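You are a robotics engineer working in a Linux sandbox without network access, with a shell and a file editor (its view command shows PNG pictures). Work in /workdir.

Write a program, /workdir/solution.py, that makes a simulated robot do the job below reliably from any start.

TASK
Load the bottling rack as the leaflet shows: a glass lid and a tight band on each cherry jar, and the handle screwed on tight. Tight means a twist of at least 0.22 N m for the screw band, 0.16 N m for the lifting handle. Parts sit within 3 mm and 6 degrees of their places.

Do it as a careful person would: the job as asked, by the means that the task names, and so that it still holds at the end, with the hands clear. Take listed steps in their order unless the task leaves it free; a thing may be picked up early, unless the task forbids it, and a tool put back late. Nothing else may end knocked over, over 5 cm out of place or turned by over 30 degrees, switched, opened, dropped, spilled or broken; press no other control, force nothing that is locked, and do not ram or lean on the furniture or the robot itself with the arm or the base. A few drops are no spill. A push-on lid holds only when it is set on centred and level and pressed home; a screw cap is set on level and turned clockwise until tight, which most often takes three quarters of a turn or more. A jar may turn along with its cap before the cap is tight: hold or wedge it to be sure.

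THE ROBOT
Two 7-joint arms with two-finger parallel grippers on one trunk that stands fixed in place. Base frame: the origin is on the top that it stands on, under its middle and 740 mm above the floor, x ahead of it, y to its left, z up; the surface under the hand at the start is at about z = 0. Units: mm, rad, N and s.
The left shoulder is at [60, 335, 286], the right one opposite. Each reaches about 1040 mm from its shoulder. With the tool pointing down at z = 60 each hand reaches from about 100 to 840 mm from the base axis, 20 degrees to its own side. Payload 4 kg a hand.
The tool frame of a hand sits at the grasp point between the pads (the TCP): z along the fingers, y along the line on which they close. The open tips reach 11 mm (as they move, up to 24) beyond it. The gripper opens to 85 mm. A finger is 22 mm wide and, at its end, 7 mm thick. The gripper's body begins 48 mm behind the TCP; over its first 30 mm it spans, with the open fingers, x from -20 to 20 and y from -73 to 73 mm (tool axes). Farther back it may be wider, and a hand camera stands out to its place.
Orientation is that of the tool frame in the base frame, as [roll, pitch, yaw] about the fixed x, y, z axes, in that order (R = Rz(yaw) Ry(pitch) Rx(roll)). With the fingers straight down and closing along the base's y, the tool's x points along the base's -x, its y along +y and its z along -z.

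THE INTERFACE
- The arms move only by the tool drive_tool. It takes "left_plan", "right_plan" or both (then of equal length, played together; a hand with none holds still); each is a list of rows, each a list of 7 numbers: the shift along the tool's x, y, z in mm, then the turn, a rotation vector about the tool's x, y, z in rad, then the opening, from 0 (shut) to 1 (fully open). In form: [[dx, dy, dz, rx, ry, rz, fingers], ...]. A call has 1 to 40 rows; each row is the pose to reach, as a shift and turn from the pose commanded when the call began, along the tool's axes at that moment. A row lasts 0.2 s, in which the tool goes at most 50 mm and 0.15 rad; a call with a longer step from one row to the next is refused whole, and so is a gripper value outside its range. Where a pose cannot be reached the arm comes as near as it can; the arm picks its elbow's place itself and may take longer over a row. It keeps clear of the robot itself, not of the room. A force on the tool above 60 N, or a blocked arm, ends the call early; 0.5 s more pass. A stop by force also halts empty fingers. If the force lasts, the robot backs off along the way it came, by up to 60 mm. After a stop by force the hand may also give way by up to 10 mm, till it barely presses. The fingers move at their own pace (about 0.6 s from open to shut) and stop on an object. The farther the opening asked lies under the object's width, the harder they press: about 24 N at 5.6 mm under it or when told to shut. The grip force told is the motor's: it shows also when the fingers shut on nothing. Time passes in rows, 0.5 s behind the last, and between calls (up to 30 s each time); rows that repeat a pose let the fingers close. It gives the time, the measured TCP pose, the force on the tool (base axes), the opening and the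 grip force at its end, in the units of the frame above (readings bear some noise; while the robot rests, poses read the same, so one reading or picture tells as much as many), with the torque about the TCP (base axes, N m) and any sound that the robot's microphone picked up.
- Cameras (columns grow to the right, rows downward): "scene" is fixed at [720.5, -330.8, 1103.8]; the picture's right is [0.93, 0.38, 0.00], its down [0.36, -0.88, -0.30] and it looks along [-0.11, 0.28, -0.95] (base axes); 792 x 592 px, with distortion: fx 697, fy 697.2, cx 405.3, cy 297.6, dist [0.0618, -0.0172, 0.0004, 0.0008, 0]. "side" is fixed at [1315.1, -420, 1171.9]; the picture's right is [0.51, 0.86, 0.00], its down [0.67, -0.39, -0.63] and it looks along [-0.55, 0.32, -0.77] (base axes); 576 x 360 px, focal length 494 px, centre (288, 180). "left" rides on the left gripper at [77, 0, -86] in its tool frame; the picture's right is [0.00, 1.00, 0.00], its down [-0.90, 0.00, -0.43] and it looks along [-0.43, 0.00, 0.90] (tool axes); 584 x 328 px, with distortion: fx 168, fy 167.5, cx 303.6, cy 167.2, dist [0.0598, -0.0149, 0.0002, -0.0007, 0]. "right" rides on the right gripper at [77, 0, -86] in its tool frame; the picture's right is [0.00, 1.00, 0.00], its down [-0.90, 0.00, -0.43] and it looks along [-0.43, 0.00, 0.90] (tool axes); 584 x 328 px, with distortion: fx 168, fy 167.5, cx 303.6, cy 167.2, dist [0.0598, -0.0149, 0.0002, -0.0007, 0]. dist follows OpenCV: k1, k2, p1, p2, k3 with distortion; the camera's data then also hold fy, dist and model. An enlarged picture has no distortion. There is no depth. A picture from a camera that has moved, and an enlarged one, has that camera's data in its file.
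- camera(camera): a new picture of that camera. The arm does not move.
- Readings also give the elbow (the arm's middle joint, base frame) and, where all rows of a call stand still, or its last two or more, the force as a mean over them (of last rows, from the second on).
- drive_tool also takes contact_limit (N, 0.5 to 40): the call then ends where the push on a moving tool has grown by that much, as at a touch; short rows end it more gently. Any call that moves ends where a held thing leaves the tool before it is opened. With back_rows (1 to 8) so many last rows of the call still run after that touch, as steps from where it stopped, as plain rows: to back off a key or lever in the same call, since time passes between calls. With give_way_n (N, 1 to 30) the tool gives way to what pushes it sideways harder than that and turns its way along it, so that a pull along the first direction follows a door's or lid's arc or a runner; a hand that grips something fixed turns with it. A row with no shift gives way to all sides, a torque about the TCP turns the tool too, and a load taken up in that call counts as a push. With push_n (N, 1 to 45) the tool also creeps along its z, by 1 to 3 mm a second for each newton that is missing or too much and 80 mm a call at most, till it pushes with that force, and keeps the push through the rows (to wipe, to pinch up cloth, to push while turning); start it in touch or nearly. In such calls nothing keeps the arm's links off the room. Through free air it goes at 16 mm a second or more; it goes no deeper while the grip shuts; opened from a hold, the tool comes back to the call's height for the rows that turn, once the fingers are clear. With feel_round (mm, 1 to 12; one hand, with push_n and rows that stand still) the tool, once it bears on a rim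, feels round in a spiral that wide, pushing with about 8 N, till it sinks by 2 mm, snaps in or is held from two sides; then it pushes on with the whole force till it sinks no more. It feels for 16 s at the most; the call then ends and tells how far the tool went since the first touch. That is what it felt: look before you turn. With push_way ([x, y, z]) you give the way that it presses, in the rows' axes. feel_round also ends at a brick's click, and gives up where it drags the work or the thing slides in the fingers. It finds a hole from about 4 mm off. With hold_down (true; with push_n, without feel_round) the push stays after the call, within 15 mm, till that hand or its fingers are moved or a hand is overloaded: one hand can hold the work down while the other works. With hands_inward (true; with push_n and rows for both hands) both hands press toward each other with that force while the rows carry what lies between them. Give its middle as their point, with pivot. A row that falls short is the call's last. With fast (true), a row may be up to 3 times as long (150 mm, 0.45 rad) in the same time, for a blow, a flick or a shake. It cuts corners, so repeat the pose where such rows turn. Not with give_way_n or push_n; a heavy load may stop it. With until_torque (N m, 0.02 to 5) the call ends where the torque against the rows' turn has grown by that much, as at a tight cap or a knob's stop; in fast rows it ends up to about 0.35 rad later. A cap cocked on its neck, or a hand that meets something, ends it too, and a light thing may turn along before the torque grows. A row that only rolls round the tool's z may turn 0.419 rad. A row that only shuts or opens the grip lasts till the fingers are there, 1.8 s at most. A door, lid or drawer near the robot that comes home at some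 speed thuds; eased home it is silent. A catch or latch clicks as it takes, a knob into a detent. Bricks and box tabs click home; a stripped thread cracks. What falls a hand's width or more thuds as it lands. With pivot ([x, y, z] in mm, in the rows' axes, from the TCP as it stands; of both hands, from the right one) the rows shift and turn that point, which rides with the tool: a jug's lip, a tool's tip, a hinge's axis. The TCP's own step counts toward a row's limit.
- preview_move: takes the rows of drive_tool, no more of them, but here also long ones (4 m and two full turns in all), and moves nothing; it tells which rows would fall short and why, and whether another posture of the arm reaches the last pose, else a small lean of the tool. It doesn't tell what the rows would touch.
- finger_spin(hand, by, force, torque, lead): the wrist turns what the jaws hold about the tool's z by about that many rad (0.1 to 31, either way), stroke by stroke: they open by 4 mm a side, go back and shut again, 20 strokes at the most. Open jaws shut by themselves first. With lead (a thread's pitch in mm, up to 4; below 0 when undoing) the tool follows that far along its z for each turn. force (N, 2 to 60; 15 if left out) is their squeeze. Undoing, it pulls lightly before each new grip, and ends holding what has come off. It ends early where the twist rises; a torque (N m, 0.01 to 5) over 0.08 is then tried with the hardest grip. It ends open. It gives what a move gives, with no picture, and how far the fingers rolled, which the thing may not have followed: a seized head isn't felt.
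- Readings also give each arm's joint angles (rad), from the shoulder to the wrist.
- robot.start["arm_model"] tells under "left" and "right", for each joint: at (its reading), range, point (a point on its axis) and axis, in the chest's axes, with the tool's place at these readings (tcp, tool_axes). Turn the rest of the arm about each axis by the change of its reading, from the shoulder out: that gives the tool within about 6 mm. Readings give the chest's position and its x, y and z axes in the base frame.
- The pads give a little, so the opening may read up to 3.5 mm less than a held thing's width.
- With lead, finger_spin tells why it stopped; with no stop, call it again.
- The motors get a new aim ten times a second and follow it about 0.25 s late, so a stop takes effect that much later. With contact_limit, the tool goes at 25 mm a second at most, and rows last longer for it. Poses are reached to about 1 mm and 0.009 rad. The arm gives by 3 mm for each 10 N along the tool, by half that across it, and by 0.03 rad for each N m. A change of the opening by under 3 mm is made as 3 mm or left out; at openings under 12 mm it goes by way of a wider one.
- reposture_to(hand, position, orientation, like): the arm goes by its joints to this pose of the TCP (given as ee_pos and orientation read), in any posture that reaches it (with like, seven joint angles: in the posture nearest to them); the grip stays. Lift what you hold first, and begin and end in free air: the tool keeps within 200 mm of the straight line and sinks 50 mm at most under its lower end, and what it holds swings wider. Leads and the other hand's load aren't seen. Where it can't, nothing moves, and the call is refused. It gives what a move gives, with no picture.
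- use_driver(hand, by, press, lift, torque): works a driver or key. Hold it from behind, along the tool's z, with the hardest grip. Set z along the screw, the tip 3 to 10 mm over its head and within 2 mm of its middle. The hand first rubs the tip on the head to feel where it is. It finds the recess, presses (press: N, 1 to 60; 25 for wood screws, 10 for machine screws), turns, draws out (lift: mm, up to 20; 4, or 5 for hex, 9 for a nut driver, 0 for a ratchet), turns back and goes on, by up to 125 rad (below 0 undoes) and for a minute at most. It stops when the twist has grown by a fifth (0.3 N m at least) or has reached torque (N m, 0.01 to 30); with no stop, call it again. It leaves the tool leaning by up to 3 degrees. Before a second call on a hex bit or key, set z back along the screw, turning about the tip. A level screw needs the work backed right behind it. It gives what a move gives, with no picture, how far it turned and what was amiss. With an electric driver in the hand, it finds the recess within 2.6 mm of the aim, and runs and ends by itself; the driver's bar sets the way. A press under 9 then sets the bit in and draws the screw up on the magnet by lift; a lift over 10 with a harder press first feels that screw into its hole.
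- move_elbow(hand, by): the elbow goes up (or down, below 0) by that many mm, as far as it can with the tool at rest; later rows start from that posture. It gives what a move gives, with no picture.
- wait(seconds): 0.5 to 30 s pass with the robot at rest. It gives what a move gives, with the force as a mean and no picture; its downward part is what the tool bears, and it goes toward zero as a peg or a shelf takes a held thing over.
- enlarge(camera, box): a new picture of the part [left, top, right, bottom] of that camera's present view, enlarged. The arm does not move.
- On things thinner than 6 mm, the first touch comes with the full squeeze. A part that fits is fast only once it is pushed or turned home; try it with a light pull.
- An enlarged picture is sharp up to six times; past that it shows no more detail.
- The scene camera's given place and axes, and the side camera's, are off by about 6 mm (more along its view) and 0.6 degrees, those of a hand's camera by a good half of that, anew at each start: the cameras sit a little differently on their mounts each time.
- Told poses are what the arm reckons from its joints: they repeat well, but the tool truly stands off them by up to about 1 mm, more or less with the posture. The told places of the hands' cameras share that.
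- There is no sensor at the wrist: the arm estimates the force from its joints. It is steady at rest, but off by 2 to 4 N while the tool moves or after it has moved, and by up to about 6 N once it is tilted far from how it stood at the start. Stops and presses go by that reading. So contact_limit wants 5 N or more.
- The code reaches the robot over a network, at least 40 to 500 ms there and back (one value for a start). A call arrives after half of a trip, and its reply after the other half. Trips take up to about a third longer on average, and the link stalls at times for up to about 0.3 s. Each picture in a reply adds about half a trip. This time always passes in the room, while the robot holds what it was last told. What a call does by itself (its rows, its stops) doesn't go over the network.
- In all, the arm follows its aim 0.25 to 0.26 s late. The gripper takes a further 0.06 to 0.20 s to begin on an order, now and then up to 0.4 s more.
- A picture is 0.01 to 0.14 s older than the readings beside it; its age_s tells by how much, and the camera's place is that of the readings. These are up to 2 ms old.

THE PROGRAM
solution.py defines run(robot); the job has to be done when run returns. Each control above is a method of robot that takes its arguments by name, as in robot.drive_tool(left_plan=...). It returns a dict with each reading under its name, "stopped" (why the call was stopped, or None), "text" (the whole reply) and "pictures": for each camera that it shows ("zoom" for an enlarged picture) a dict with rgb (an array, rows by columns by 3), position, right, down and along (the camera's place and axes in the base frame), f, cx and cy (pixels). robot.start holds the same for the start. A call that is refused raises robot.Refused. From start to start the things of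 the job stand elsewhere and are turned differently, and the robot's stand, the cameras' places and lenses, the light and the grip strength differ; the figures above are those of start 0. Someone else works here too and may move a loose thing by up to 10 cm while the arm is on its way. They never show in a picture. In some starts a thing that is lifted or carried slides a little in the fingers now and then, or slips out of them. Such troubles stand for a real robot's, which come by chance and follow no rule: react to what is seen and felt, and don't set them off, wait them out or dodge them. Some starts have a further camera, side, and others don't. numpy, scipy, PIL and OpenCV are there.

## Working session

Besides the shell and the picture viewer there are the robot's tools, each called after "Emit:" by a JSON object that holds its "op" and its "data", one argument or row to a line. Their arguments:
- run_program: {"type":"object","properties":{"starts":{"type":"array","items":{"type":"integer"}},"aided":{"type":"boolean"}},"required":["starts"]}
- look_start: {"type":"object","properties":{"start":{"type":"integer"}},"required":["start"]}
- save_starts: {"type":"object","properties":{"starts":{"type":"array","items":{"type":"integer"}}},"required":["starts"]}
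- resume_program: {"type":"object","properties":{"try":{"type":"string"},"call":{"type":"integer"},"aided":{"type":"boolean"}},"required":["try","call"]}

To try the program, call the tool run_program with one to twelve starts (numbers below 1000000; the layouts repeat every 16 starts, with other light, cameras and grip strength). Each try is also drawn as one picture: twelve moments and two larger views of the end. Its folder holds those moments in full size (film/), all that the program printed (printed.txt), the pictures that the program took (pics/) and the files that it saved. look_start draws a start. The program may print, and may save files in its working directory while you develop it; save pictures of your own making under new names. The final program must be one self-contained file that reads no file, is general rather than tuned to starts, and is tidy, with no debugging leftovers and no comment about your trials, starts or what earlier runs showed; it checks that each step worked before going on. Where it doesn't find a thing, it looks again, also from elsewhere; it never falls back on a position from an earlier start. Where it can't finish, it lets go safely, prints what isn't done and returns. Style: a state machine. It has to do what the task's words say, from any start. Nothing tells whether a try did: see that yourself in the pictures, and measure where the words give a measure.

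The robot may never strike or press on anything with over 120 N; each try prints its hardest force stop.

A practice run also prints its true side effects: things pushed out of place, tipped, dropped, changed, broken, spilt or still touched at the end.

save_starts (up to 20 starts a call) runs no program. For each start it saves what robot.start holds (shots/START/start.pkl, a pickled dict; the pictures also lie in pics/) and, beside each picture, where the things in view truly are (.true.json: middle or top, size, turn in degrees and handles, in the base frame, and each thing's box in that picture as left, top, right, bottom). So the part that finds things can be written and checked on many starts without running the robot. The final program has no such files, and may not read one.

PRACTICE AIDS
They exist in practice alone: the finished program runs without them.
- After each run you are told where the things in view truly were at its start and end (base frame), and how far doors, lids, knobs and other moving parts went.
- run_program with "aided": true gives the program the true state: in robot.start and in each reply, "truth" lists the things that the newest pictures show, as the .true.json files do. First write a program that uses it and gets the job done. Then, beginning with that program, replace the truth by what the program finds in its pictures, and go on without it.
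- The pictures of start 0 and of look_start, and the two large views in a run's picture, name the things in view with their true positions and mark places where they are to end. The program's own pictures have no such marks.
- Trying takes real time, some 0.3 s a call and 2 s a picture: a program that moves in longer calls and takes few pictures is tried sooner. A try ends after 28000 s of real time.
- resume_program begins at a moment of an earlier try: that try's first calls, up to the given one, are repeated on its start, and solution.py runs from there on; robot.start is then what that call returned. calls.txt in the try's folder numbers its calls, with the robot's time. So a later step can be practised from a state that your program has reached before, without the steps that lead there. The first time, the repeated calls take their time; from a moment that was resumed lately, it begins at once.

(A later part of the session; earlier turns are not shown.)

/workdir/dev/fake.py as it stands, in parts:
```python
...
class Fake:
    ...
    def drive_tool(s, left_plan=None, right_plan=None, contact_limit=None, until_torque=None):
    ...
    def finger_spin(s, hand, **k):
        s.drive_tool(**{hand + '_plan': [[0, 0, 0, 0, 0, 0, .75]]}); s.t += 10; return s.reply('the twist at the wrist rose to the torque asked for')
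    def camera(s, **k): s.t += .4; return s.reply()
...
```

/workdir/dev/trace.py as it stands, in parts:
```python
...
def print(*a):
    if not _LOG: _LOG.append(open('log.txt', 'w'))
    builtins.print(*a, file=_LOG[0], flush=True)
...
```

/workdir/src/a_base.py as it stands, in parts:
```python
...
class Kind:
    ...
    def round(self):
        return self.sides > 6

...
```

Emit:
{"op": "run_program", "data": {
  "starts": [412,429,446,463,480,497,514,531,548,565,582,599]
}}

```text
start 412: the program ran to its end; ended at 766 s after 428 calls; force stops 0; side effects: none; picture: runs/032_start412/film.png
truly, at the start (base frame, mm): bottling rack middle [430.0, -44.0, 22.0], turned 0.0 degrees; cherry jar middle [195.0, 118.0, 46.0], turned -19.0 degrees; glass seal lid middle [321.0, 78.0, 17.0], turned 27.0 degrees; cherry jar middle [401.0, 88.0, 46.0], turned 152.0 degrees; glass seal lid middle [488.0, -206.0, 7.0], turned -162.0 degrees; cherry jar middle [130.0, -84.0, 46.0], turned 0.0 degrees; glass seal lid middle [688.0, 36.0, 17.0], turned 4.0 degrees; cherry jar middle [240.0, -84.0, 46.0], turned 0.0 degrees; glass seal lid middle [668.0, -24.0, 17.0], turned 0.0 degrees; screw band middle [668.0, -119.0, 21.0], turned 0.0 degrees; screw band middle [816.0, 100.0, 17.0], turned -126.0 degrees; screw band middle [757.0, 1.0, 21.0], turned 90.0 degrees; screw band middle [756.0, -119.0, 21.0], turned 0.0 degrees; lifting handle middle [580.0, 71.0, 70.0], turned 0.0 degrees; bottling board middle [430.0, -24.0, 11.0], turned 0.0 degrees
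truly, at the end (base frame, mm): bottling rack middle [430.0, -44.0, 22.0], turned 0.0 degrees; cherry jar middle [387.0, -87.0, 53.0], turned -60.0 degrees; glass seal lid middle [387.0, -1.0, 90.0], turned 50.0 degrees; cherry jar middle [472.0, -87.0, 53.0], turned 179.0 degrees; glass seal lid middle [472.0, -87.0, 90.0], turned -164.0 degrees; cherry jar middle [387.0, -1.0, 53.0], turned 0.0 degrees; glass seal lid middle [387.0, -86.0, 90.0], turned 3.0 degrees; cherry jar middle [472.0, -1.0, 53.0], turned 0.0 degrees; glass seal lid middle [472.0, 0.0, 90.0], turned -15.0 degrees; screw band middle [472.0, -87.0, 88.0], turned 169.0 degrees; screw band middle [387.0, -1.0, 88.0], turned 90.0 degrees; screw band middle [472.0, -1.0, 88.0], turned -119.0 degrees; screw band middle [387.0, -87.0, 88.0], turned 164.0 degrees; lifting handle middle [430.0, -44.0, 82.0], turned 0.0 degrees
The rack is loaded.

start 429: the program ran to its end; ended at 1062 s after 506 calls; force stops 0; side effects: none; picture: runs/032_start429/film.png
truly, at the start (base frame, mm): bottling rack middle [430.0, -44.0, 22.0], turned 0.0 degrees; cherry jar middle [120.0, 40.0, 46.0], turned -90.0 degrees; glass seal lid middle [575.0, 9.0, 17.0], turned 142.0 degrees; cherry jar middle [315.0, 88.0, 46.0], turned -99.0 degrees; glass seal lid middle [487.0, -183.0, 12.0], turned 86.0 degrees; cherry jar middle [130.0, -84.0, 46.0], turned 0.0 degrees; glass seal lid middle [673.0, 51.0, 17.0], turned -7.0 degrees; cherry jar middle [240.0, -84.0, 46.0], turned 0.0 degrees; glass seal lid middle [698.0, -32.0, 17.0], turned 86.0 degrees; screw band middle [668.0, -119.0, 21.0], turned 0.0 degrees; screw band middle [756.0, 103.0, 21.0], turned -28.0 degrees; screw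 band middle [799.0, -49.0, 21.0], turned -96.0 degrees; screw band middle [820.0, -139.0, 16.0], turned -151.0 degrees; lifting handle middle [580.0, 71.0, 70.0], turned 0.0 degrees; bottling board middle [430.0, -24.0, 11.0], turned 0.0 degrees; bottling rack leaflet middle [829.0, 260.0, 133.0], turned 2.0 degrees
truly, at the end (base frame, mm): bottling rack middle [430.0, -44.0, 22.0], turned 0.0 degrees; cherry jar middle [472.0, -1.0, 53.0], turned -119.0 degrees; glass seal lid middle [472.0, -1.0, 90.0], turned 91.0 degrees; cherry jar middle [472.0, -87.0, 53.0], turned -120.0 degrees; glass seal lid middle [387.0, -87.0, 90.0], turned 85.0 degrees; cherry jar middle [387.0, -87.0, 53.0], turned 0.0 degrees; glass seal lid middle [472.0, -87.0, 90.0], turned 1.0 degrees; cherry jar middle [387.0, 0.0, 53.0], turned 1.0 degrees; glass seal lid middle [387.0, 0.0, 90.0], turned 92.0 degrees; screw band middle [472.0, -87.0, 88.0], turned 172.0 degrees; screw band middle [472.0, -1.0, 88.0], turned 166.0 degrees; screw band middle [387.0, -87.0, 88.0], turned 95.0 degrees; screw band middle [387.0, 0.0, 88.0], turned 35.0 degrees; lifting handle middle [430.0, -44.0, 82.0], turned 0.0 degrees
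grasp: the band doesn't lie as it seemed to
The rack is loaded.

start 446: the program ran to its end; ended at 888 s after 452 calls; force stops 0; side effects: none; picture: runs/032_start446/film.png
truly, at the start (base frame, mm): bottling rack middle [385.0, 13.0, 22.0], turned 86.0 degrees; cherry jar middle [111.0, 107.0, 46.0], turned 120.0 degrees; glass seal lid middle [470.0, 149.0, 7.0], turned 143.0 degrees; cherry jar middle [216.0, 62.0, 46.0], turned 23.0 degrees; glass seal lid middle [580.0, -119.0, 17.0], turned 0.0 degrees; cherry jar middle [130.0, -84.0, 46.0], turned 0.0 degrees; glass seal lid middle [672.0, 61.0, 17.0], turned 84.0 degrees; cherry jar middle [240.0, -84.0, 46.0], turned 0.0 degrees; glass seal lid middle [668.0, -24.0, 17.0], turned 0.0 degrees; screw band middle [668.0, -119.0, 21.0], turned 0.0 degrees; screw band middle [767.0, 105.0, 21.0], turned -49.0 degrees; screw band middle [766.0, -18.0, 21.0], turned 57.0 degrees; screw band middle [853.0, -141.0, 11.0], turned 162.0 degrees; lifting handle middle [580.0, 71.0, 70.0], turned 0.0 degrees; bottling board middle [430.0, -24.0, 11.0], turned 0.0 degrees
truly, at the end (base frame, mm): bottling rack middle [385.0, 13.0, 22.0], turned 86.0 degrees; cherry jar middle [344.0, 59.0, 53.0], turned 146.0 degrees; glass seal lid middle [430.0, 54.0, 90.0], turned 133.0 degrees; cherry jar middle [339.0, -27.0, 53.0], turned 28.0 degrees; glass seal lid middle [424.0, -33.0, 90.0], turned 9.0 degrees; cherry jar middle [424.0, -33.0, 53.0], turned 26.0 degrees; glass seal lid middle [345.0, 60.0, 90.0], turned 93.0 degrees; cherry jar middle [430.0, 53.0, 53.0], turned 26.0 degrees; glass seal lid middle [339.0, -27.0, 90.0], turned 15.0 degrees; screw band middle [424.0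, -33.0, 88.0], turned 173.0 degrees; screw band middle [339.0, -27.0, 88.0], turned 117.0 degrees; screw band middle [430.0, 53.0, 88.0], turned -146.0 degrees; screw band middle [344.0, 59.0, 88.0], turned -35.0 degrees; lifting handle middle [385.0, 13.0, 82.0], turned 87.0 degrees
The rack is loaded.

start 463: the program ran to its end; ended at 1025 s after 467 calls; force stops 0; side effects: none; picture: runs/032_start463/film.png
truly, at the start (base frame, mm): bottling rack middle [419.0, 138.0, 18.0], turned 10.0 degrees; cherry jar middle [111.0, 119.0, 46.0], turned 127.0 degrees; glass seal lid middle [562.0, -6.0, 17.0], turned -133.0 degrees; cherry jar middle [455.0, -33.0, 46.0], turned 108.0 degrees; glass seal lid middle [471.0, -148.0, 17.0], turned 138.0 degrees; cherry jar middle [130.0, -84.0, 46.0], turned 0.0 degrees; glass seal lid middle [668.0, 71.0, 17.0], turned 0.0 degrees; cherry jar middle [240.0, -84.0, 46.0], turned 0.0 degrees; glass seal lid middle [668.0, -24.0, 17.0], turned 0.0 degrees; screw band middle [668.0, -119.0, 21.0], turned 0.0 degrees; screw band middle [788.0, 111.0, 18.0], turned 79.0 degrees; screw band middle [810.0, 1.0, 18.0], turned -61.0 degrees; screw band middle [824.0, -114.0, 16.0], turned -146.0 degrees; lifting handle middle [580.0, 71.0, 70.0], turned 0.0 degrees; bottling board middle [430.0, -24.0, 11.0], turned 0.0 degrees
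truly, at the end (base frame, mm): bottling rack middle [228.0, 27.0, 22.0], turned 10.0 degrees; cherry jar middle [277.0, -8.0, 53.0], turned 132.0 degrees; glass seal lid middle [262.0, 77.0, 90.0], turned -118.0 degrees; cherry jar middle [178.0, 62.0, 53.0], turned 130.0 degrees; glass seal lid middle [277.0, -8.0, 90.0], turned 118.0 degrees; cherry jar middle [193.0, -23.0, 53.0], turned 11.0 degrees; glass seal lid middle [193.0, -22.0, 90.0], turned -9.0 degrees; cherry jar middle [262.0, 76.0, 53.0], turned 10.0 degrees; glass seal lid middle [177.0, 62.0, 90.0], turned 9.0 degrees; screw band middle [277.0, -8.0, 88.0], turned 173.0 degrees; screw band middle [262.0, 76.0, 88.0], turned -64.0 degrees; screw band middle [193.0, -23.0, 88.0], turned 126.0 degrees; screw band middle [178.0, 62.0, 88.0], turned 6.0 degrees; lifting handle middle [228.0, 27.0, 82.0], turned 10.0 degrees
The rack is loaded.

start 480: the program ran to its end; ended at 862 s after 472 calls; force stops 0; side effects: none; picture: runs/032_start480/film.png
truly, at the start (base frame, mm): bottling rack middle [430.0, -44.0, 22.0], turned 0.0 degrees; cherry jar middle [107.0, 71.0, 46.0], turned 56.0 degrees; glass seal lid middle [509.0, 102.0, 17.0], turned 84.0 degrees; cherry jar middle [399.0, 88.0, 46.0], turned 8.0 degrees; glass seal lid middle [476.0, -176.0, 14.0], turned 173.0 degrees; cherry jar middle [130.0, -84.0, 46.0], turned 0.0 degrees; glass seal lid middle [691.0, 86.0, 17.0], turned 85.0 degrees; cherry jar middle [240.0, -84.0, 46.0], turned 0.0 degrees; glass seal lid middle [670.0, 10.0, 17.0], turned 4.0 degrees; screw band middle [668.0, -119.0, 21.0], turned 0.0 degrees; screw band middle [799.0, 99.0, 20.0], turned 155.0 degrees; screw band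 middle [806.0, -9.0, 19.0], turned 99.0 degrees; screw band middle [756.0, -119.0, 21.0], turned 0.0 degrees; lifting handle middle [580.0, 71.0, 70.0], turned 0.0 degrees; bottling board middle [430.0, -24.0, 11.0], turned 0.0 degrees; bottling rack leaflet middle [773.0, 260.0, 133.0], turned 0.0 degrees
truly, at the end (base frame, mm): bottling rack middle [430.0, -44.0, 22.0], turned 0.0 degrees; cherry jar middle [473.0, -86.0, 53.0], turned 59.0 degrees; glass seal lid middle [472.0, 0.0, 90.0], turned 95.0 degrees; cherry jar middle [387.0, -86.0, 53.0], turned 0.0 degrees; glass seal lid middle [387.0, -86.0, 90.0], turned 172.0 degrees; cherry jar middle [387.0, -1.0, 53.0], turned 0.0 degrees; glass seal lid middle [473.0, -86.0, 90.0], turned 83.0 degrees; cherry jar middle [473.0, 0.0, 53.0], turned 0.0 degrees; glass seal lid middle [386.0, -1.0, 90.0], turned -8.0 degrees; screw band middle [473.0, -86.0, 88.0], turned 172.0 degrees; screw band middle [387.0, -86.0, 88.0], turned -27.0 degrees; screw band middle [387.0, -1.0, 88.0], turned -86.0 degrees; screw band middle [473.0, 0.0, 88.0], turned 170.0 degrees; lifting handle middle [430.0, -44.0, 82.0], turned 0.0 degrees
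approach: the jar is not where it was
The rack is loaded.

start 497: the program ran to its end; ended at 797 s after 436 calls; force stops 0; side effects: none; picture: runs/032_start497/film.png
truly, at the start (base frame, mm): bottling rack middle [430.0, -44.0, 22.0], turned 0.0 degrees; cherry jar middle [147.0, 97.0, 46.0], turned -3.0 degrees; glass seal lid middle [486.0, 144.0, 7.0], turned 38.0 degrees; cherry jar middle [296.0, 97.0, 46.0], turned -167.0 degrees; glass seal lid middle [580.0, -119.0, 17.0], turned 0.0 degrees; cherry jar middle [130.0, -84.0, 46.0], turned 0.0 degrees; glass seal lid middle [686.0, 65.0, 17.0], turned 45.0 degrees; cherry jar middle [240.0, -84.0, 46.0], turned 0.0 degrees; glass seal lid middle [681.0, -13.0, 17.0], turned -145.0 degrees; screw band middle [668.0, -119.0, 21.0], turned 0.0 degrees; screw band middle [796.0, 49.0, 21.0], turned -167.0 degrees; screw band middle [820.0, -44.0, 16.0], turned 27.0 degrees; screw band middle [824.0, -172.0, 15.0], turned 44.0 degrees; lifting handle middle [580.0, 71.0, 70.0], turned 0.0 degrees; bottling board middle [430.0, -24.0, 11.0], turned 0.0 degrees; bottling rack leaflet middle [827.0, 252.0, 133.0], turned 0.0 degrees
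truly, at the end (base frame, mm): bottling rack middle [430.0, -44.0, 22.0], turned 0.0 degrees; cherry jar middle [387.0, -87.0, 53.0], turned 0.0 degrees; glass seal lid middle [473.0, 0.0, 90.0], turned 20.0 degrees; cherry jar middle [473.0, -86.0, 53.0], turned -180.0 degrees; glass seal lid middle [473.0, -86.0, 90.0], turned 5.0 degrees; cherry jar middle [387.0, -1.0, 53.0], turned 1.0 degrees; glass seal lid middle [387.0, -87.0, 90.0], turned 43.0 degrees; cherry jar middle [473.0, -1.0, 53.0], turned -2.0 degrees; glass seal lid middle [387.0, -1.0, 90.0], turned -139.0 degrees; screw band middle [473.0, -86.0, 88.0], turned 175.0 degrees; screw band middle [473.0, -1.0, 88.0], turned -2.0 degrees; screw band middle [387.0, -87.0, 88.0], turned -172.0 degrees; screw band middle [387.0, -1.0, 88.0], turned -133.0 degrees; lifting handle middle [430.0, -44.0, 82.0], turned 0.0 degrees
The rack is loaded.

start 514: the program ran to its end; ended at 959 s after 481 calls; force stops 0; side effects: none; picture: runs/032_start514/film.png
truly, at the start (base frame, mm): bottling rack middle [430.0, -44.0, 22.0], turned 0.0 degrees; cherry jar middle [143.0, 140.0, 42.0], turned 129.0 degrees; glass seal lid middle [465.0, 87.0, 17.0], turned -68.0 degrees; cherry jar middle [283.0, 36.0, 46.0], turned -120.0 degrees; glass seal lid middle [587.0, -58.0, 17.0], turned 20.0 degrees; cherry jar middle [130.0, -84.0, 46.0], turned 0.0 degrees; glass seal lid middle [678.0, 104.0, 17.0], turned -44.0 degrees; cherry jar middle [240.0, -84.0, 46.0], turned 0.0 degrees; glass seal lid middle [673.0, 8.0, 17.0], turned 173.0 degrees; screw band middle [668.0, -119.0, 21.0], turned 0.0 degrees; screw band middle [756.0, 71.0, 21.0], turned 0.0 degrees; screw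 band middle [786.0, -39.0, 21.0], turned 60.0 degrees; screw band middle [819.0, -164.0, 16.0], turned 173.0 degrees; lifting handle middle [580.0, 71.0, 70.0], turned 0.0 degrees; bottling board middle [430.0, -24.0, 11.0], turned 0.0 degrees
truly, at the end (base frame, mm): bottling rack middle [430.0, -44.0, 22.0], turned 0.0 degrees; cherry jar middle [473.0, 0.0, 53.0], turned 120.0 degrees; glass seal lid middle [472.0, 0.0, 90.0], turned -85.0 degrees; cherry jar middle [472.0, -87.0, 53.0], turned -118.0 degrees; glass seal lid middle [472.0, -87.0, 90.0], turned 32.0 degrees; cherry jar middle [387.0, 0.0, 53.0], turned 1.0 degrees; glass seal lid middle [387.0, 0.0, 90.0], turned -55.0 degrees; cherry jar middle [387.0, -86.0, 53.0], turned 0.0 degrees; glass seal lid middle [387.0, -86.0, 90.0], turned -172.0 degrees; screw band middle [472.0, -87.0, 88.0], turned 166.0 degrees; screw band middle [473.0, 0.0, 88.0], turned 162.0 degrees; screw band middle [387.0, -86.0, 88.0], turned -138.0 degrees; screw band middle [387.0, 0.0, 88.0], turned -19.0 degrees; lifting handle middle [430.0, -44.0, 82.0], turned 0.0 degrees
approach: the jar is not where it was
The rack is loaded.

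start 531: the program ran to its end; ended at 970 s after 500 calls; force stops 0; side effects: none; picture: runs/032_start531/film.png
truly, at the start (base frame, mm): bottling rack middle [401.0, -10.0, 22.0], turned -123.0 degrees; cherry jar middle [189.0, 118.0, 46.0], turned 70.0 degrees; glass seal lid middle [563.0, 126.0, 15.0], turned -173.0 degrees; cherry jar middle [240.0, 36.0, 46.0], turned 0.0 degrees; glass seal lid middle [571.0, -68.0, 17.0], turned 171.0 degrees; cherry jar middle [130.0, -84.0, 46.0], turned 0.0 degrees; glass seal lid middle [668.0, 71.0, 17.0], turned 0.0 degrees; cherry jar middle [240.0, -84.0, 46.0], turned 0.0 degrees; glass seal lid middle [668.0, -24.0, 17.0], turned 0.0 degrees; screw band middle [668.0, -119.0, 21.0], turned 0.0 degrees; screw band middle [737.0, 94.0, 21.0], turned 155.0 degrees; screw band middle [777.0, -1.0, 21.0], turned 71.0 degrees; screw band middle [826.0, -148.0, 15.0], turned 119.0 degrees; lifting handle middle [580.0, 71.0, 70.0], turned 0.0 degrees; bottling board middle [430.0, -24.0, 11.0], turned 0.0 degrees
truly, at the end (base frame, mm): bottling rack middle [401.0, -10.0, 22.0], turned -123.0 degrees; cherry jar middle [341.0, -23.0, 53.0], turned 58.0 degrees; glass seal lid middle [389.0, 49.0, 90.0], turned -114.0 degrees; cherry jar middle [413.0, -69.0, 53.0], turned -3.0 degrees; glass seal lid middle [460.0, 4.0, 90.0], turned -175.0 degrees; cherry jar middle [388.0, 50.0, 53.0], turned -2.0 degrees; glass seal lid middle [341.0, -22.0, 90.0], turned -21.0 degrees; cherry jar middle [460.0, 3.0, 53.0], turned -3.0 degrees; glass seal lid middle [414.0, -69.0, 90.0], turned 0.0 degrees; screw band middle [460.0, 3.0, 88.0], turned 153.0 degrees; screw band middle [413.0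, -69.0, 88.0], turned -42.0 degrees; screw band middle [388.0, 50.0, 88.0], turned -104.0 degrees; screw band middle [341.0, -23.0, 88.0], turned -85.0 degrees; lifting handle middle [401.0, -10.0, 82.0], turned 57.0 degrees
grasp: the lid is not where it was
grasp: the band doesn't lie as it seemed to
The rack is loaded.

start 548: the program ran to its end; ended at 1033 s after 556 calls; force stops 0; side effects: none; picture: runs/032_start548/film.png
truly, at the start (base frame, mm): bottling rack middle [430.0, -44.0, 22.0], turned 0.0 degrees; cherry jar middle [197.0, 120.0, 46.0], turned 43.0 degrees; glass seal lid middle [506.0, 137.0, 12.0], turned 106.0 degrees; cherry jar middle [331.0, 96.0, 46.0], turned 147.0 degrees; glass seal lid middle [481.0, -193.0, 7.0], turned -46.0 degrees; cherry jar middle [130.0, -84.0, 46.0], turned 0.0 degrees; glass seal lid middle [684.0, 105.0, 17.0], turned 7.0 degrees; cherry jar middle [240.0, -84.0, 46.0], turned 0.0 degrees; glass seal lid middle [668.0, -24.0, 17.0], turned 0.0 degrees; screw band middle [828.0, -102.0, 11.0], turned -82.0 degrees; screw band middle [747.0, 85.0, 21.0], turned 94.0 degrees; screw band middle [799.0, -12.0, 21.0], turned 150.0 degrees; screw band middle [756.0, -119.0, 21.0], turned 0.0 degrees; lifting handle middle [580.0, 71.0, 70.0], turned 0.0 degrees; bottling board middle [430.0, -24.0, 11.0], turned 0.0 degrees
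truly, at the end (base frame, mm): bottling rack middle [430.0, -44.0, 22.0], turned 0.0 degrees; cherry jar middle [386.0, -86.0, 53.0], turned -120.0 degrees; glass seal lid middle [386.0, 0.0, 90.0], turned 118.0 degrees; cherry jar middle [472.0, -87.0, 53.0], turned 122.0 degrees; glass seal lid middle [472.0, -87.0, 90.0], turned -46.0 degrees; cherry jar middle [386.0, 0.0, 53.0], turned -1.0 degrees; glass seal lid middle [386.0, -87.0, 90.0], turned 9.0 degrees; cherry jar middle [472.0, -1.0, 53.0], turned 0.0 degrees; glass seal lid middle [473.0, -1.0, 90.0], turned -24.0 degrees; screw band middle [386.0, -86.0, 88.0], turned 105.0 degrees; screw band middle [472.0, -1.0, 88.0], turned -109.0 degrees; screw band middle [386.0, 0.0, 88.0], turned -55.0 degrees; screw band middle [472.0, -87.0, 88.0], turned -166.0 degrees; lifting handle middle [430.0, -44.0, 82.0], turned 0.0 degrees
carry: the right arm was stopped: stopped in row 3 (right hand): the held thing left the tool; the commanded pose is now the measured one
carry: the right arm was stopped: stopped in row 8 (right hand): the held thing left the tool; the commanded pose is now the measured one
The rack is loaded.

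start 565: the program ran to its end; ended at 863 s after 479 calls; force stops 0; side effects: none; picture: runs/032_start565/film.png
truly, at the start (base frame, mm): bottling rack middle [394.0, -42.0, 22.0], turned -78.0 degrees; cherry jar middle [137.0, 104.0, 46.0], turned 117.0 degrees; glass seal lid middle [325.0, 117.0, 17.0], turned -32.0 degrees; cherry jar middle [243.0, 70.0, 46.0], turned -103.0 degrees; glass seal lid middle [492.0, -211.0, 7.0], turned 93.0 degrees; cherry jar middle [130.0, -84.0, 46.0], turned 0.0 degrees; glass seal lid middle [663.0, 94.0, 17.0], turned -136.0 degrees; cherry jar middle [240.0, -84.0, 46.0], turned 0.0 degrees; glass seal lid middle [665.0, -5.0, 17.0], turned -51.0 degrees; screw band middle [668.0, -119.0, 21.0], turned 0.0 degrees; screw band middle [789.0, 50.0, 21.0], turned -11.0 degrees; screw band middle [756.0, -24.0, 21.0], turned 0.0 degrees; screw band middle [831.0, -117.0, 11.0], turned 85.0 degrees; lifting handle middle [580.0, 71.0, 70.0], turned 0.0 degrees; bottling board middle [430.0, -24.0, 11.0], turned 0.0 degrees; bottling rack leaflet middle [846.0, 257.0, 133.0], turned 3.0 degrees
truly, at the end (base frame, mm): bottling rack middle [393.0, -42.0, 22.0], turned -78.0 degrees; cherry jar middle [342.0, -9.0, 53.0], turned 102.0 degrees; glass seal lid middle [341.0, -8.0, 90.0], turned -19.0 degrees; cherry jar middle [360.0, -92.0, 53.0], turned -78.0 degrees; glass seal lid middle [444.0, -74.0, 90.0], turned 79.0 degrees; cherry jar middle [444.0, -74.0, 53.0], turned 43.0 degrees; glass seal lid middle [426.0, 9.0, 90.0], turned -133.0 degrees; cherry jar middle [426.0, 9.0, 53.0], turned -16.0 degrees; glass seal lid middle [361.0, -92.0, 90.0], turned -64.0 degrees; screw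 band middle [444.0, -74.0, 88.0], turned 177.0 degrees; screw band middle [360.0, -92.0, 88.0], turned 165.0 degrees; screw band middle [426.0, 9.0, 88.0], turned 174.0 degrees; screw band middle [342.0, -9.0, 88.0], turned -104.0 degrees; lifting handle middle [393.0, -42.0, 82.0], turned -78.0 degrees
grasp: the lid is not where it was
The rack is loaded.

start 582: the program ran to its end; ended at 1039 s after 421 calls; force stops 0; side effects: none; picture: runs/032_start582/film.png
truly, at the start (base frame, mm): bottling rack middle [430.0, -44.0, 22.0], turned 0.0 degrees; cherry jar middle [136.0, 69.0, 46.0], turned 167.0 degrees; glass seal lid middle [601.0, -37.0, 17.0], turned -56.0 degrees; cherry jar middle [331.0, 108.0, 46.0], turned 159.0 degrees; glass seal lid middle [580.0, -119.0, 17.0], turned 0.0 degrees; cherry jar middle [130.0, -84.0, 46.0], turned 0.0 degrees; glass seal lid middle [668.0, 71.0, 17.0], turned 0.0 degrees; cherry jar middle [240.0, -84.0, 46.0], turned 0.0 degrees; glass seal lid middle [668.0, -24.0, 17.0], turned 0.0 degrees; screw band middle [668.0, -119.0, 21.0], turned 0.0 degrees; screw band middle [778.0, 74.0, 21.0], turned 21.0 degrees; screw band middle [781.0, -26.0, 21.0], turned 168.0 degrees; screw band middle [818.0, -148.0, 16.0], turned 100.0 degrees; lifting handle middle [580.0, 71.0, 70.0], turned 0.0 degrees; bottling board middle [430.0, -24.0, 11.0], turned 0.0 degrees
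truly, at the end (base frame, mm): bottling rack middle [430.0, -44.0, 22.0], turned 0.0 degrees; cherry jar middle [473.0, -1.0, 53.0], turned -179.0 degrees; glass seal lid middle [473.0, 0.0, 90.0], turned -60.0 degrees; cherry jar middle [472.0, -87.0, 53.0], turned -180.0 degrees; glass seal lid middle [472.0, -87.0, 90.0], turned -8.0 degrees; cherry jar middle [387.0, -87.0, 53.0], turned -1.0 degrees; glass seal lid middle [386.0, 0.0, 90.0], turned 61.0 degrees; cherry jar middle [387.0, 0.0, 53.0], turned 0.0 degrees; glass seal lid middle [387.0, -87.0, 90.0], turned 11.0 degrees; screw band middle [472.0, -87.0, 88.0], turned 166.0 degrees; screw band middle [387.0, 1.0, 89.0], turned -21.0 degrees; screw band middle [473.0, -1.0, 88.0], turned -23.0 degrees; screw band middle [819.0, -148.0, 16.0], turned 100.0 degrees; lifting handle middle [580.0, 71.0, 70.0], turned 0.0 degrees
tighten: the band doesn't come tight
tighten: the band doesn't come tight
tighten: the band doesn't come tight
tighten: the band doesn't come tight
Not done: 1 x band not fitted; 1 x handle not fitted; the band is not tight

start 599: the program ran to its end; ended at 854 s after 481 calls; force stops 0; side effects: none; picture: runs/032_start599/film.png
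truly, at the start (base frame, mm): bottling rack middle [416.0, 31.0, 22.0], turned -87.0 degrees; cherry jar middle [177.0, 153.0, 40.0], turned 157.0 degrees; glass seal lid middle [555.0, -45.0, 17.0], turned 109.0 degrees; cherry jar middle [271.0, 56.0, 46.0], turned 68.0 degrees; glass seal lid middle [490.0, -186.0, 9.0], turned -141.0 degrees; cherry jar middle [130.0, -84.0, 46.0], turned 0.0 degrees; glass seal lid middle [678.0, 32.0, 17.0], turned -177.0 degrees; cherry jar middle [240.0, -84.0, 46.0], turned 0.0 degrees; glass seal lid middle [668.0, -24.0, 17.0], turned 0.0 degrees; screw band middle [668.0, -119.0, 21.0], turned 0.0 degrees; screw band middle [782.0, 76.0, 21.0], turned 155.0 degrees; screw band middle [755.0, -44.0, 21.0], turned -176.0 degrees; screw band middle [855.0, -129.0, 11.0], turned 113.0 degrees; lifting handle middle [580.0, 71.0, 70.0], turned 0.0 degrees; bottling board middle [430.0, -24.0, 11.0], turned 0.0 degrees; bottling rack leaflet middle [805.0, 243.0, 133.0], turned -2.0 degrees
truly, at the end (base frame, mm): bottling rack middle [416.0, 31.0, 22.0], turned -87.0 degrees; cherry jar middle [375.0, -14.0, 53.0], turned 153.0 degrees; glass seal lid middle [459.0, -10.0, 90.0], turned 121.0 degrees; cherry jar middle [460.0, -10.0, 53.0], turned 93.0 degrees; glass seal lid middle [370.0, 71.0, 90.0], turned -151.0 degrees; cherry jar middle [370.0, 72.0, 53.0], turned -27.0 degrees; glass seal lid middle [456.0, 75.0, 90.0], turned 174.0 degrees; cherry jar middle [456.0, 76.0, 53.0], turned 33.0 degrees; glass seal lid middle [375.0, -14.0, 90.0], turned -8.0 degrees; screw band middle [460.0, -10.0, 88.0], turned 172.0 degrees; screw band middle [375.0, -14.0, 88.0], turned -30.0 degrees; screw band middle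 [456.0, 76.0, 88.0], turned -16.0 degrees; screw band middle [370.0, 72.0, 88.0], turned -81.0 degrees; lifting handle middle [416.0, 31.0, 82.0], turned -87.0 degrees
grasp: the jar is not where it was
The rack is loaded.
```

```bash
cd /workdir && grep -n finger_spin runs/032_start582/calls.txt | tr '\n' ';'; cat > solution.py <<'E'
import numpy as np
from scipy.spatial.transform import Rotation
def show(tag, r):
    for s in ('left', 'right'):
        if r[s + '_ee_pos'][2] < 160:
            R = Rotation.from_euler("xyz", r[s + "_orientation"]).as_matrix()
            print(tag, s, r[s + '_ee_pos'], np.round(r[s + '_orientation'], 3), 'twist %.2f' % (-np.array(r[s + "_ft_torque"]) @ R[:, 2]), 'w', r[s + "_grip_width"], 'gf', r[s + "_gripper_force"], np.round(r[s + "_wrist_force"], 1), '|', r.get("stopped"), '|', [l for l in r.get('text', '').split('\n') if 'rolled' in l or 'heard' in l])
            return s
def truth(robot, s):
    T = robot.camera(camera=s)['truth']
    print([(t['name'][:6], t['centre'], t['yaw'], t['tilt']) for t in T if np.hypot(t['centre'][0] - 387, t['centre'][1]) < 8])
def run(robot):
    s = show('start', robot.start); truth(robot, s)
    for k in range(2):
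        show('spin', robot.finger_spin(hand=s, by=5.0, force=30, torque=0.33, lead=1.5)); truth(robot, s)
    show('spin hard', robot.finger_spin(hand=s, by=5.0, force=55, torque=0.33, lead=1.5)); truth(robot, s)
    show('grip', robot.drive_tool(**{s + '_plan': [[0] * 7] * 2}))
    for k in range(6):
        show('nudge', robot.drive_tool(**{s + '_plan': [[0, 0, 0, 0, 0, 0.04, 0]]}))
    truth(robot, s)
    robot.enlarge(camera=s, box=[200, 110, 400, 300])
E
```

```text
217:217 385.1 s finger_spin;264:264 471.2 s finger_spin;320:320 592.3 s finger_spin;321:321 614.0 s finger_spin;322:322 645.3 s finger_spin;345:345 706.3 s finger_spin;346:346 737.0 s finger_spin;347:347 768.3 s finger_spin;370:370 821.5 s finger_spin;371:371 852.4 s finger_spin;372:372 883.3 s finger_spin;394:394 930.9 s finger_spin;395:395 961.5 s finger_spin;396:396 993.1 s finger_spin;
```

```bash
cd /workdir; cat solution.py; ls runs | tail -20; ls dev
```

```text
import numpy as np
from scipy.spatial.transform import Rotation
def show(tag, r):
    for s in ('left', 'right'):
        if r[s + '_ee_pos'][2] < 160:
            R = Rotation.from_euler("xyz", r[s + "_orientation"]).as_matrix()
            print(tag, s, r[s + '_ee_pos'], np.round(r[s + '_orientation'], 3), 'twist %.2f' % (-np.array(r[s + "_ft_torque"]) @ R[:, 2]), 'w', r[s + "_grip_width"], 'gf', r[s + "_gripper_force"], np.round(r[s + "_wrist_force"], 1), '|', r.get("stopped"), '|', [l for l in r.get('text', '').split('\n') if 'rolled' in l or 'heard' in l])
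            return s
def truth(robot, s):
    T = robot.camera(camera=s)['truth']
    print([(t['name'][:6], t['centre'], t['yaw'], t['tilt']) for t in T if np.hypot(t['centre'][0] - 387, t['centre'][1]) < 8])
def run(robot):
    s = show('start', robot.start); truth(robot, s)
    for k in range(2):
        show('spin', robot.finger_spin(hand=s, by=5.0, force=30, torque=0.33, lead=1.5)); truth(robot, s)
    show('spin hard', robot.finger_spin(hand=s, by=5.0, force=55, torque=0.33, lead=1.5)); truth(robot, s)
    show('grip', robot.drive_tool(**{s + '_plan': [[0] * 7] * 2}))
    for k in range(6):
        show('nudge', robot.drive_tool(**{s + '_plan': [[0, 0, 0, 0, 0, 0.04, 0]]}))
    truth(robot, s)
    robot.enlarge(camera=s, box=[200, 110, 400, 300])
030_start378
030_start395
031_start208
031_start225
031_start259
031_start327
031_start361
031_start378
032_start412
032_start429
032_start446
032_start463
032_start480
032_start497
032_start514
032_start531
032_start548
032_start565
032_start582
032_start599
build.sh
cases.pkl
data.py
e1.py
e2.py
e3.py
e4.py
e5.py
e6.py
ed.py
f1.py
f2.py
f3.py
f4.py
f5.py
f6.py
f7.py
f8.py
f9.py
fake.py
final_v1.py
final_v2.py
fk.sh
g1.py
g2.py
g3.py
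g4.py
g5.py
h1.py
h2.py
h3.py
h4.py
iktest.py
lab.py
mess.py
mont.py
plab.py
pr.sh
proof.py
record.py
src_v1
sum.py
trace.py
truth_eyes.py
truth_things.py
vis.py
xlib.py
```

Emit:
{"op": "resume_program", "data": {
  "try": "032_start582",
  "call": 319,
  "aided": true
}}

```text
start 582: the program ran to its end; ended at 655 s after 16 calls; force stops 0; side effects: bt band1 is still touched; picture: runs/033_start582/film.png
truly, at the start (base frame, mm): bottling rack middle [430.0, -44.0, 22.0], turned 0.0 degrees; cherry jar middle [136.0, 69.0, 46.0], turned 167.0 degrees; glass seal lid middle [601.0, -37.0, 17.0], turned -56.0 degrees; cherry jar middle [331.0, 108.0, 46.0], turned 159.0 degrees; glass seal lid middle [580.0, -119.0, 17.0], turned 0.0 degrees; cherry jar middle [130.0, -84.0, 46.0], turned 0.0 degrees; glass seal lid middle [668.0, 71.0, 17.0], turned 0.0 degrees; cherry jar middle [240.0, -84.0, 46.0], turned 0.0 degrees; glass seal lid middle [668.0, -24.0, 17.0], turned 0.0 degrees; screw band middle [668.0, -119.0, 21.0], turned 0.0 degrees; screw band middle [778.0, 74.0, 21.0], turned 21.0 degrees; screw band middle [781.0, -26.0, 21.0], turned 168.0 degrees; screw band middle [818.0, -148.0, 16.0], turned 100.0 degrees; lifting handle middle [580.0, 71.0, 70.0], turned 0.0 degrees; bottling board middle [430.0, -24.0, 11.0], turned 0.0 degrees
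truly, at the end (base frame, mm): bottling rack middle [430.0, -44.0, 22.0], turned 0.0 degrees; cherry jar middle [473.0, -1.0, 53.0], turned -179.0 degrees; glass seal lid middle [473.0, 0.0, 90.0], turned -60.0 degrees; cherry jar middle [472.0, -87.0, 53.0], turned -180.0 degrees; glass seal lid middle [472.0, -87.0, 90.0], turned -8.0 degrees; cherry jar middle [387.0, -87.0, 53.0], turned -1.0 degrees; glass seal lid middle [388.0, 0.0, 90.0], turned 64.0 degrees; cherry jar middle [387.0, -1.0, 53.0], turned 0.0 degrees; glass seal lid middle [387.0, -87.0, 90.0], turned 11.0 degrees; screw band middle [472.0, -87.0, 88.0], turned 165.0 degrees; screw band middle [388.0, 0.0, 89.0], turned 26.0 degrees; screw band middle [473.0, -1.0, 88.0], turned -24.0 degrees; screw band middle [819.0, -148.0, 16.0], turned 100.0 degrees; lifting handle middle [580.0, 71.0, 70.0], turned 0.0 degrees; bottling board middle [430.0, -24.0, 11.0], turned 0.0 degrees
start left [387.6, -0.8, 107.2] [ 3.14e+00  2.00e-03 -2.50e-01] twist -0.19 w 50.8 gf 44.2 [-2.2  0.9  2.6] | None | []
[('glass ', [387.0, 0.0, 90.0], 63.0, 0), ('cherry', [387.0, -1.0, 53.0], -2.0, 0), ('screw ', [389.0, -1.0, 89.0], 178.0, 0)]
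spin left [387.3, -0.6, 107.0] [ 3.140e+00  2.000e-03 -2.091e+00] twist -0.08 w 74.9 gf 0.1 [ 0.  -0.6 -0.5] | None | ['fingers rolled: 4.992']
[('glass ', [387.0, 0.0, 90.0], 63.0, 0), ('cherry', [387.0, -1.0, 53.0], -2.0, 0), ('screw ', [388.0, -1.0, 89.0], -108.0, 0)]
spin left [388.1, -0.6, 106.7] [-3.138e+00 -2.000e-03  2.341e+00] twist -0.07 w 74.9 gf 0.1 [ 0.3  0.3 -0.5] | None | ['fingers rolled: 4.992']
[('glass ', [388.0, 0.0, 90.0], 63.0, 0), ('cherry', [387.0, -1.0, 53.0], -2.0, 0), ('screw ', [388.0, -1.0, 89.0], -35.0, 0)]
spin hard left [387.4, -0.3, 107.1] [ 3.14   0.    -2.642] twist -0.15 w 74.9 gf 0.0 [ 0.2  0.  -0.1] | None | ['fingers rolled: 4.992']
[('glass ', [388.0, 0.0, 90.0], 64.0, 0), ('cherry', [387.0, -1.0, 53.0], 0.0, 0), ('screw ', [388.0, 0.0, 89.0], 39.0, 0)]
grip left [387.4, -0.4, 107.2] [ 3.14   0.    -2.642] twist -0.15 w 50.8 gf 44.4 [0.3 0.  0.2] | None | []
nudge left [387.3, -0.6, 107.3] [ 3.141  0.    -2.684] twist -0.16 w 50.8 gf 44.0 [ 0.1 -0.4 -0.8] | None | []
nudge left [387.5, -0.4, 107.2] [ 3.14   0.    -2.719] twist -0.18 w 50.8 gf 44.9 [0.4 0.7 0.3] | None | []
nudge left [387.6, -0.6, 107.2] [ 3.141  0.    -2.759] twist -0.24 w 50.8 gf 44.2 [-0.8  0.6 -0.8] | None | []
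nudge left [387.5, -0.7, 107.3] [-3.142  0.    -2.799] twist -0.34 w 50.8 gf 44.5 [-0.3 -0.9 -0.7] | None | []
nudge left [387.4, -0.7, 107.2] [-3.142  0.    -2.84 ] twist -0.31 w 50.8 gf 44.2 [0.8 0.2 0. ] | None | []
nudge left [387.2, -0.6, 107.2] [ 3.14  0.   -2.88] twist -0.27 w 50.8 gf 45.0 [ 0.1 -0.3  0.9] | None | []
[('glass ', [388.0, 0.0, 90.0], 64.0, 0), ('cherry', [387.0, -1.0, 53.0], 0.0, 0), ('screw ', [388.0, 0.0, 89.0], 26.0, 0)]
```

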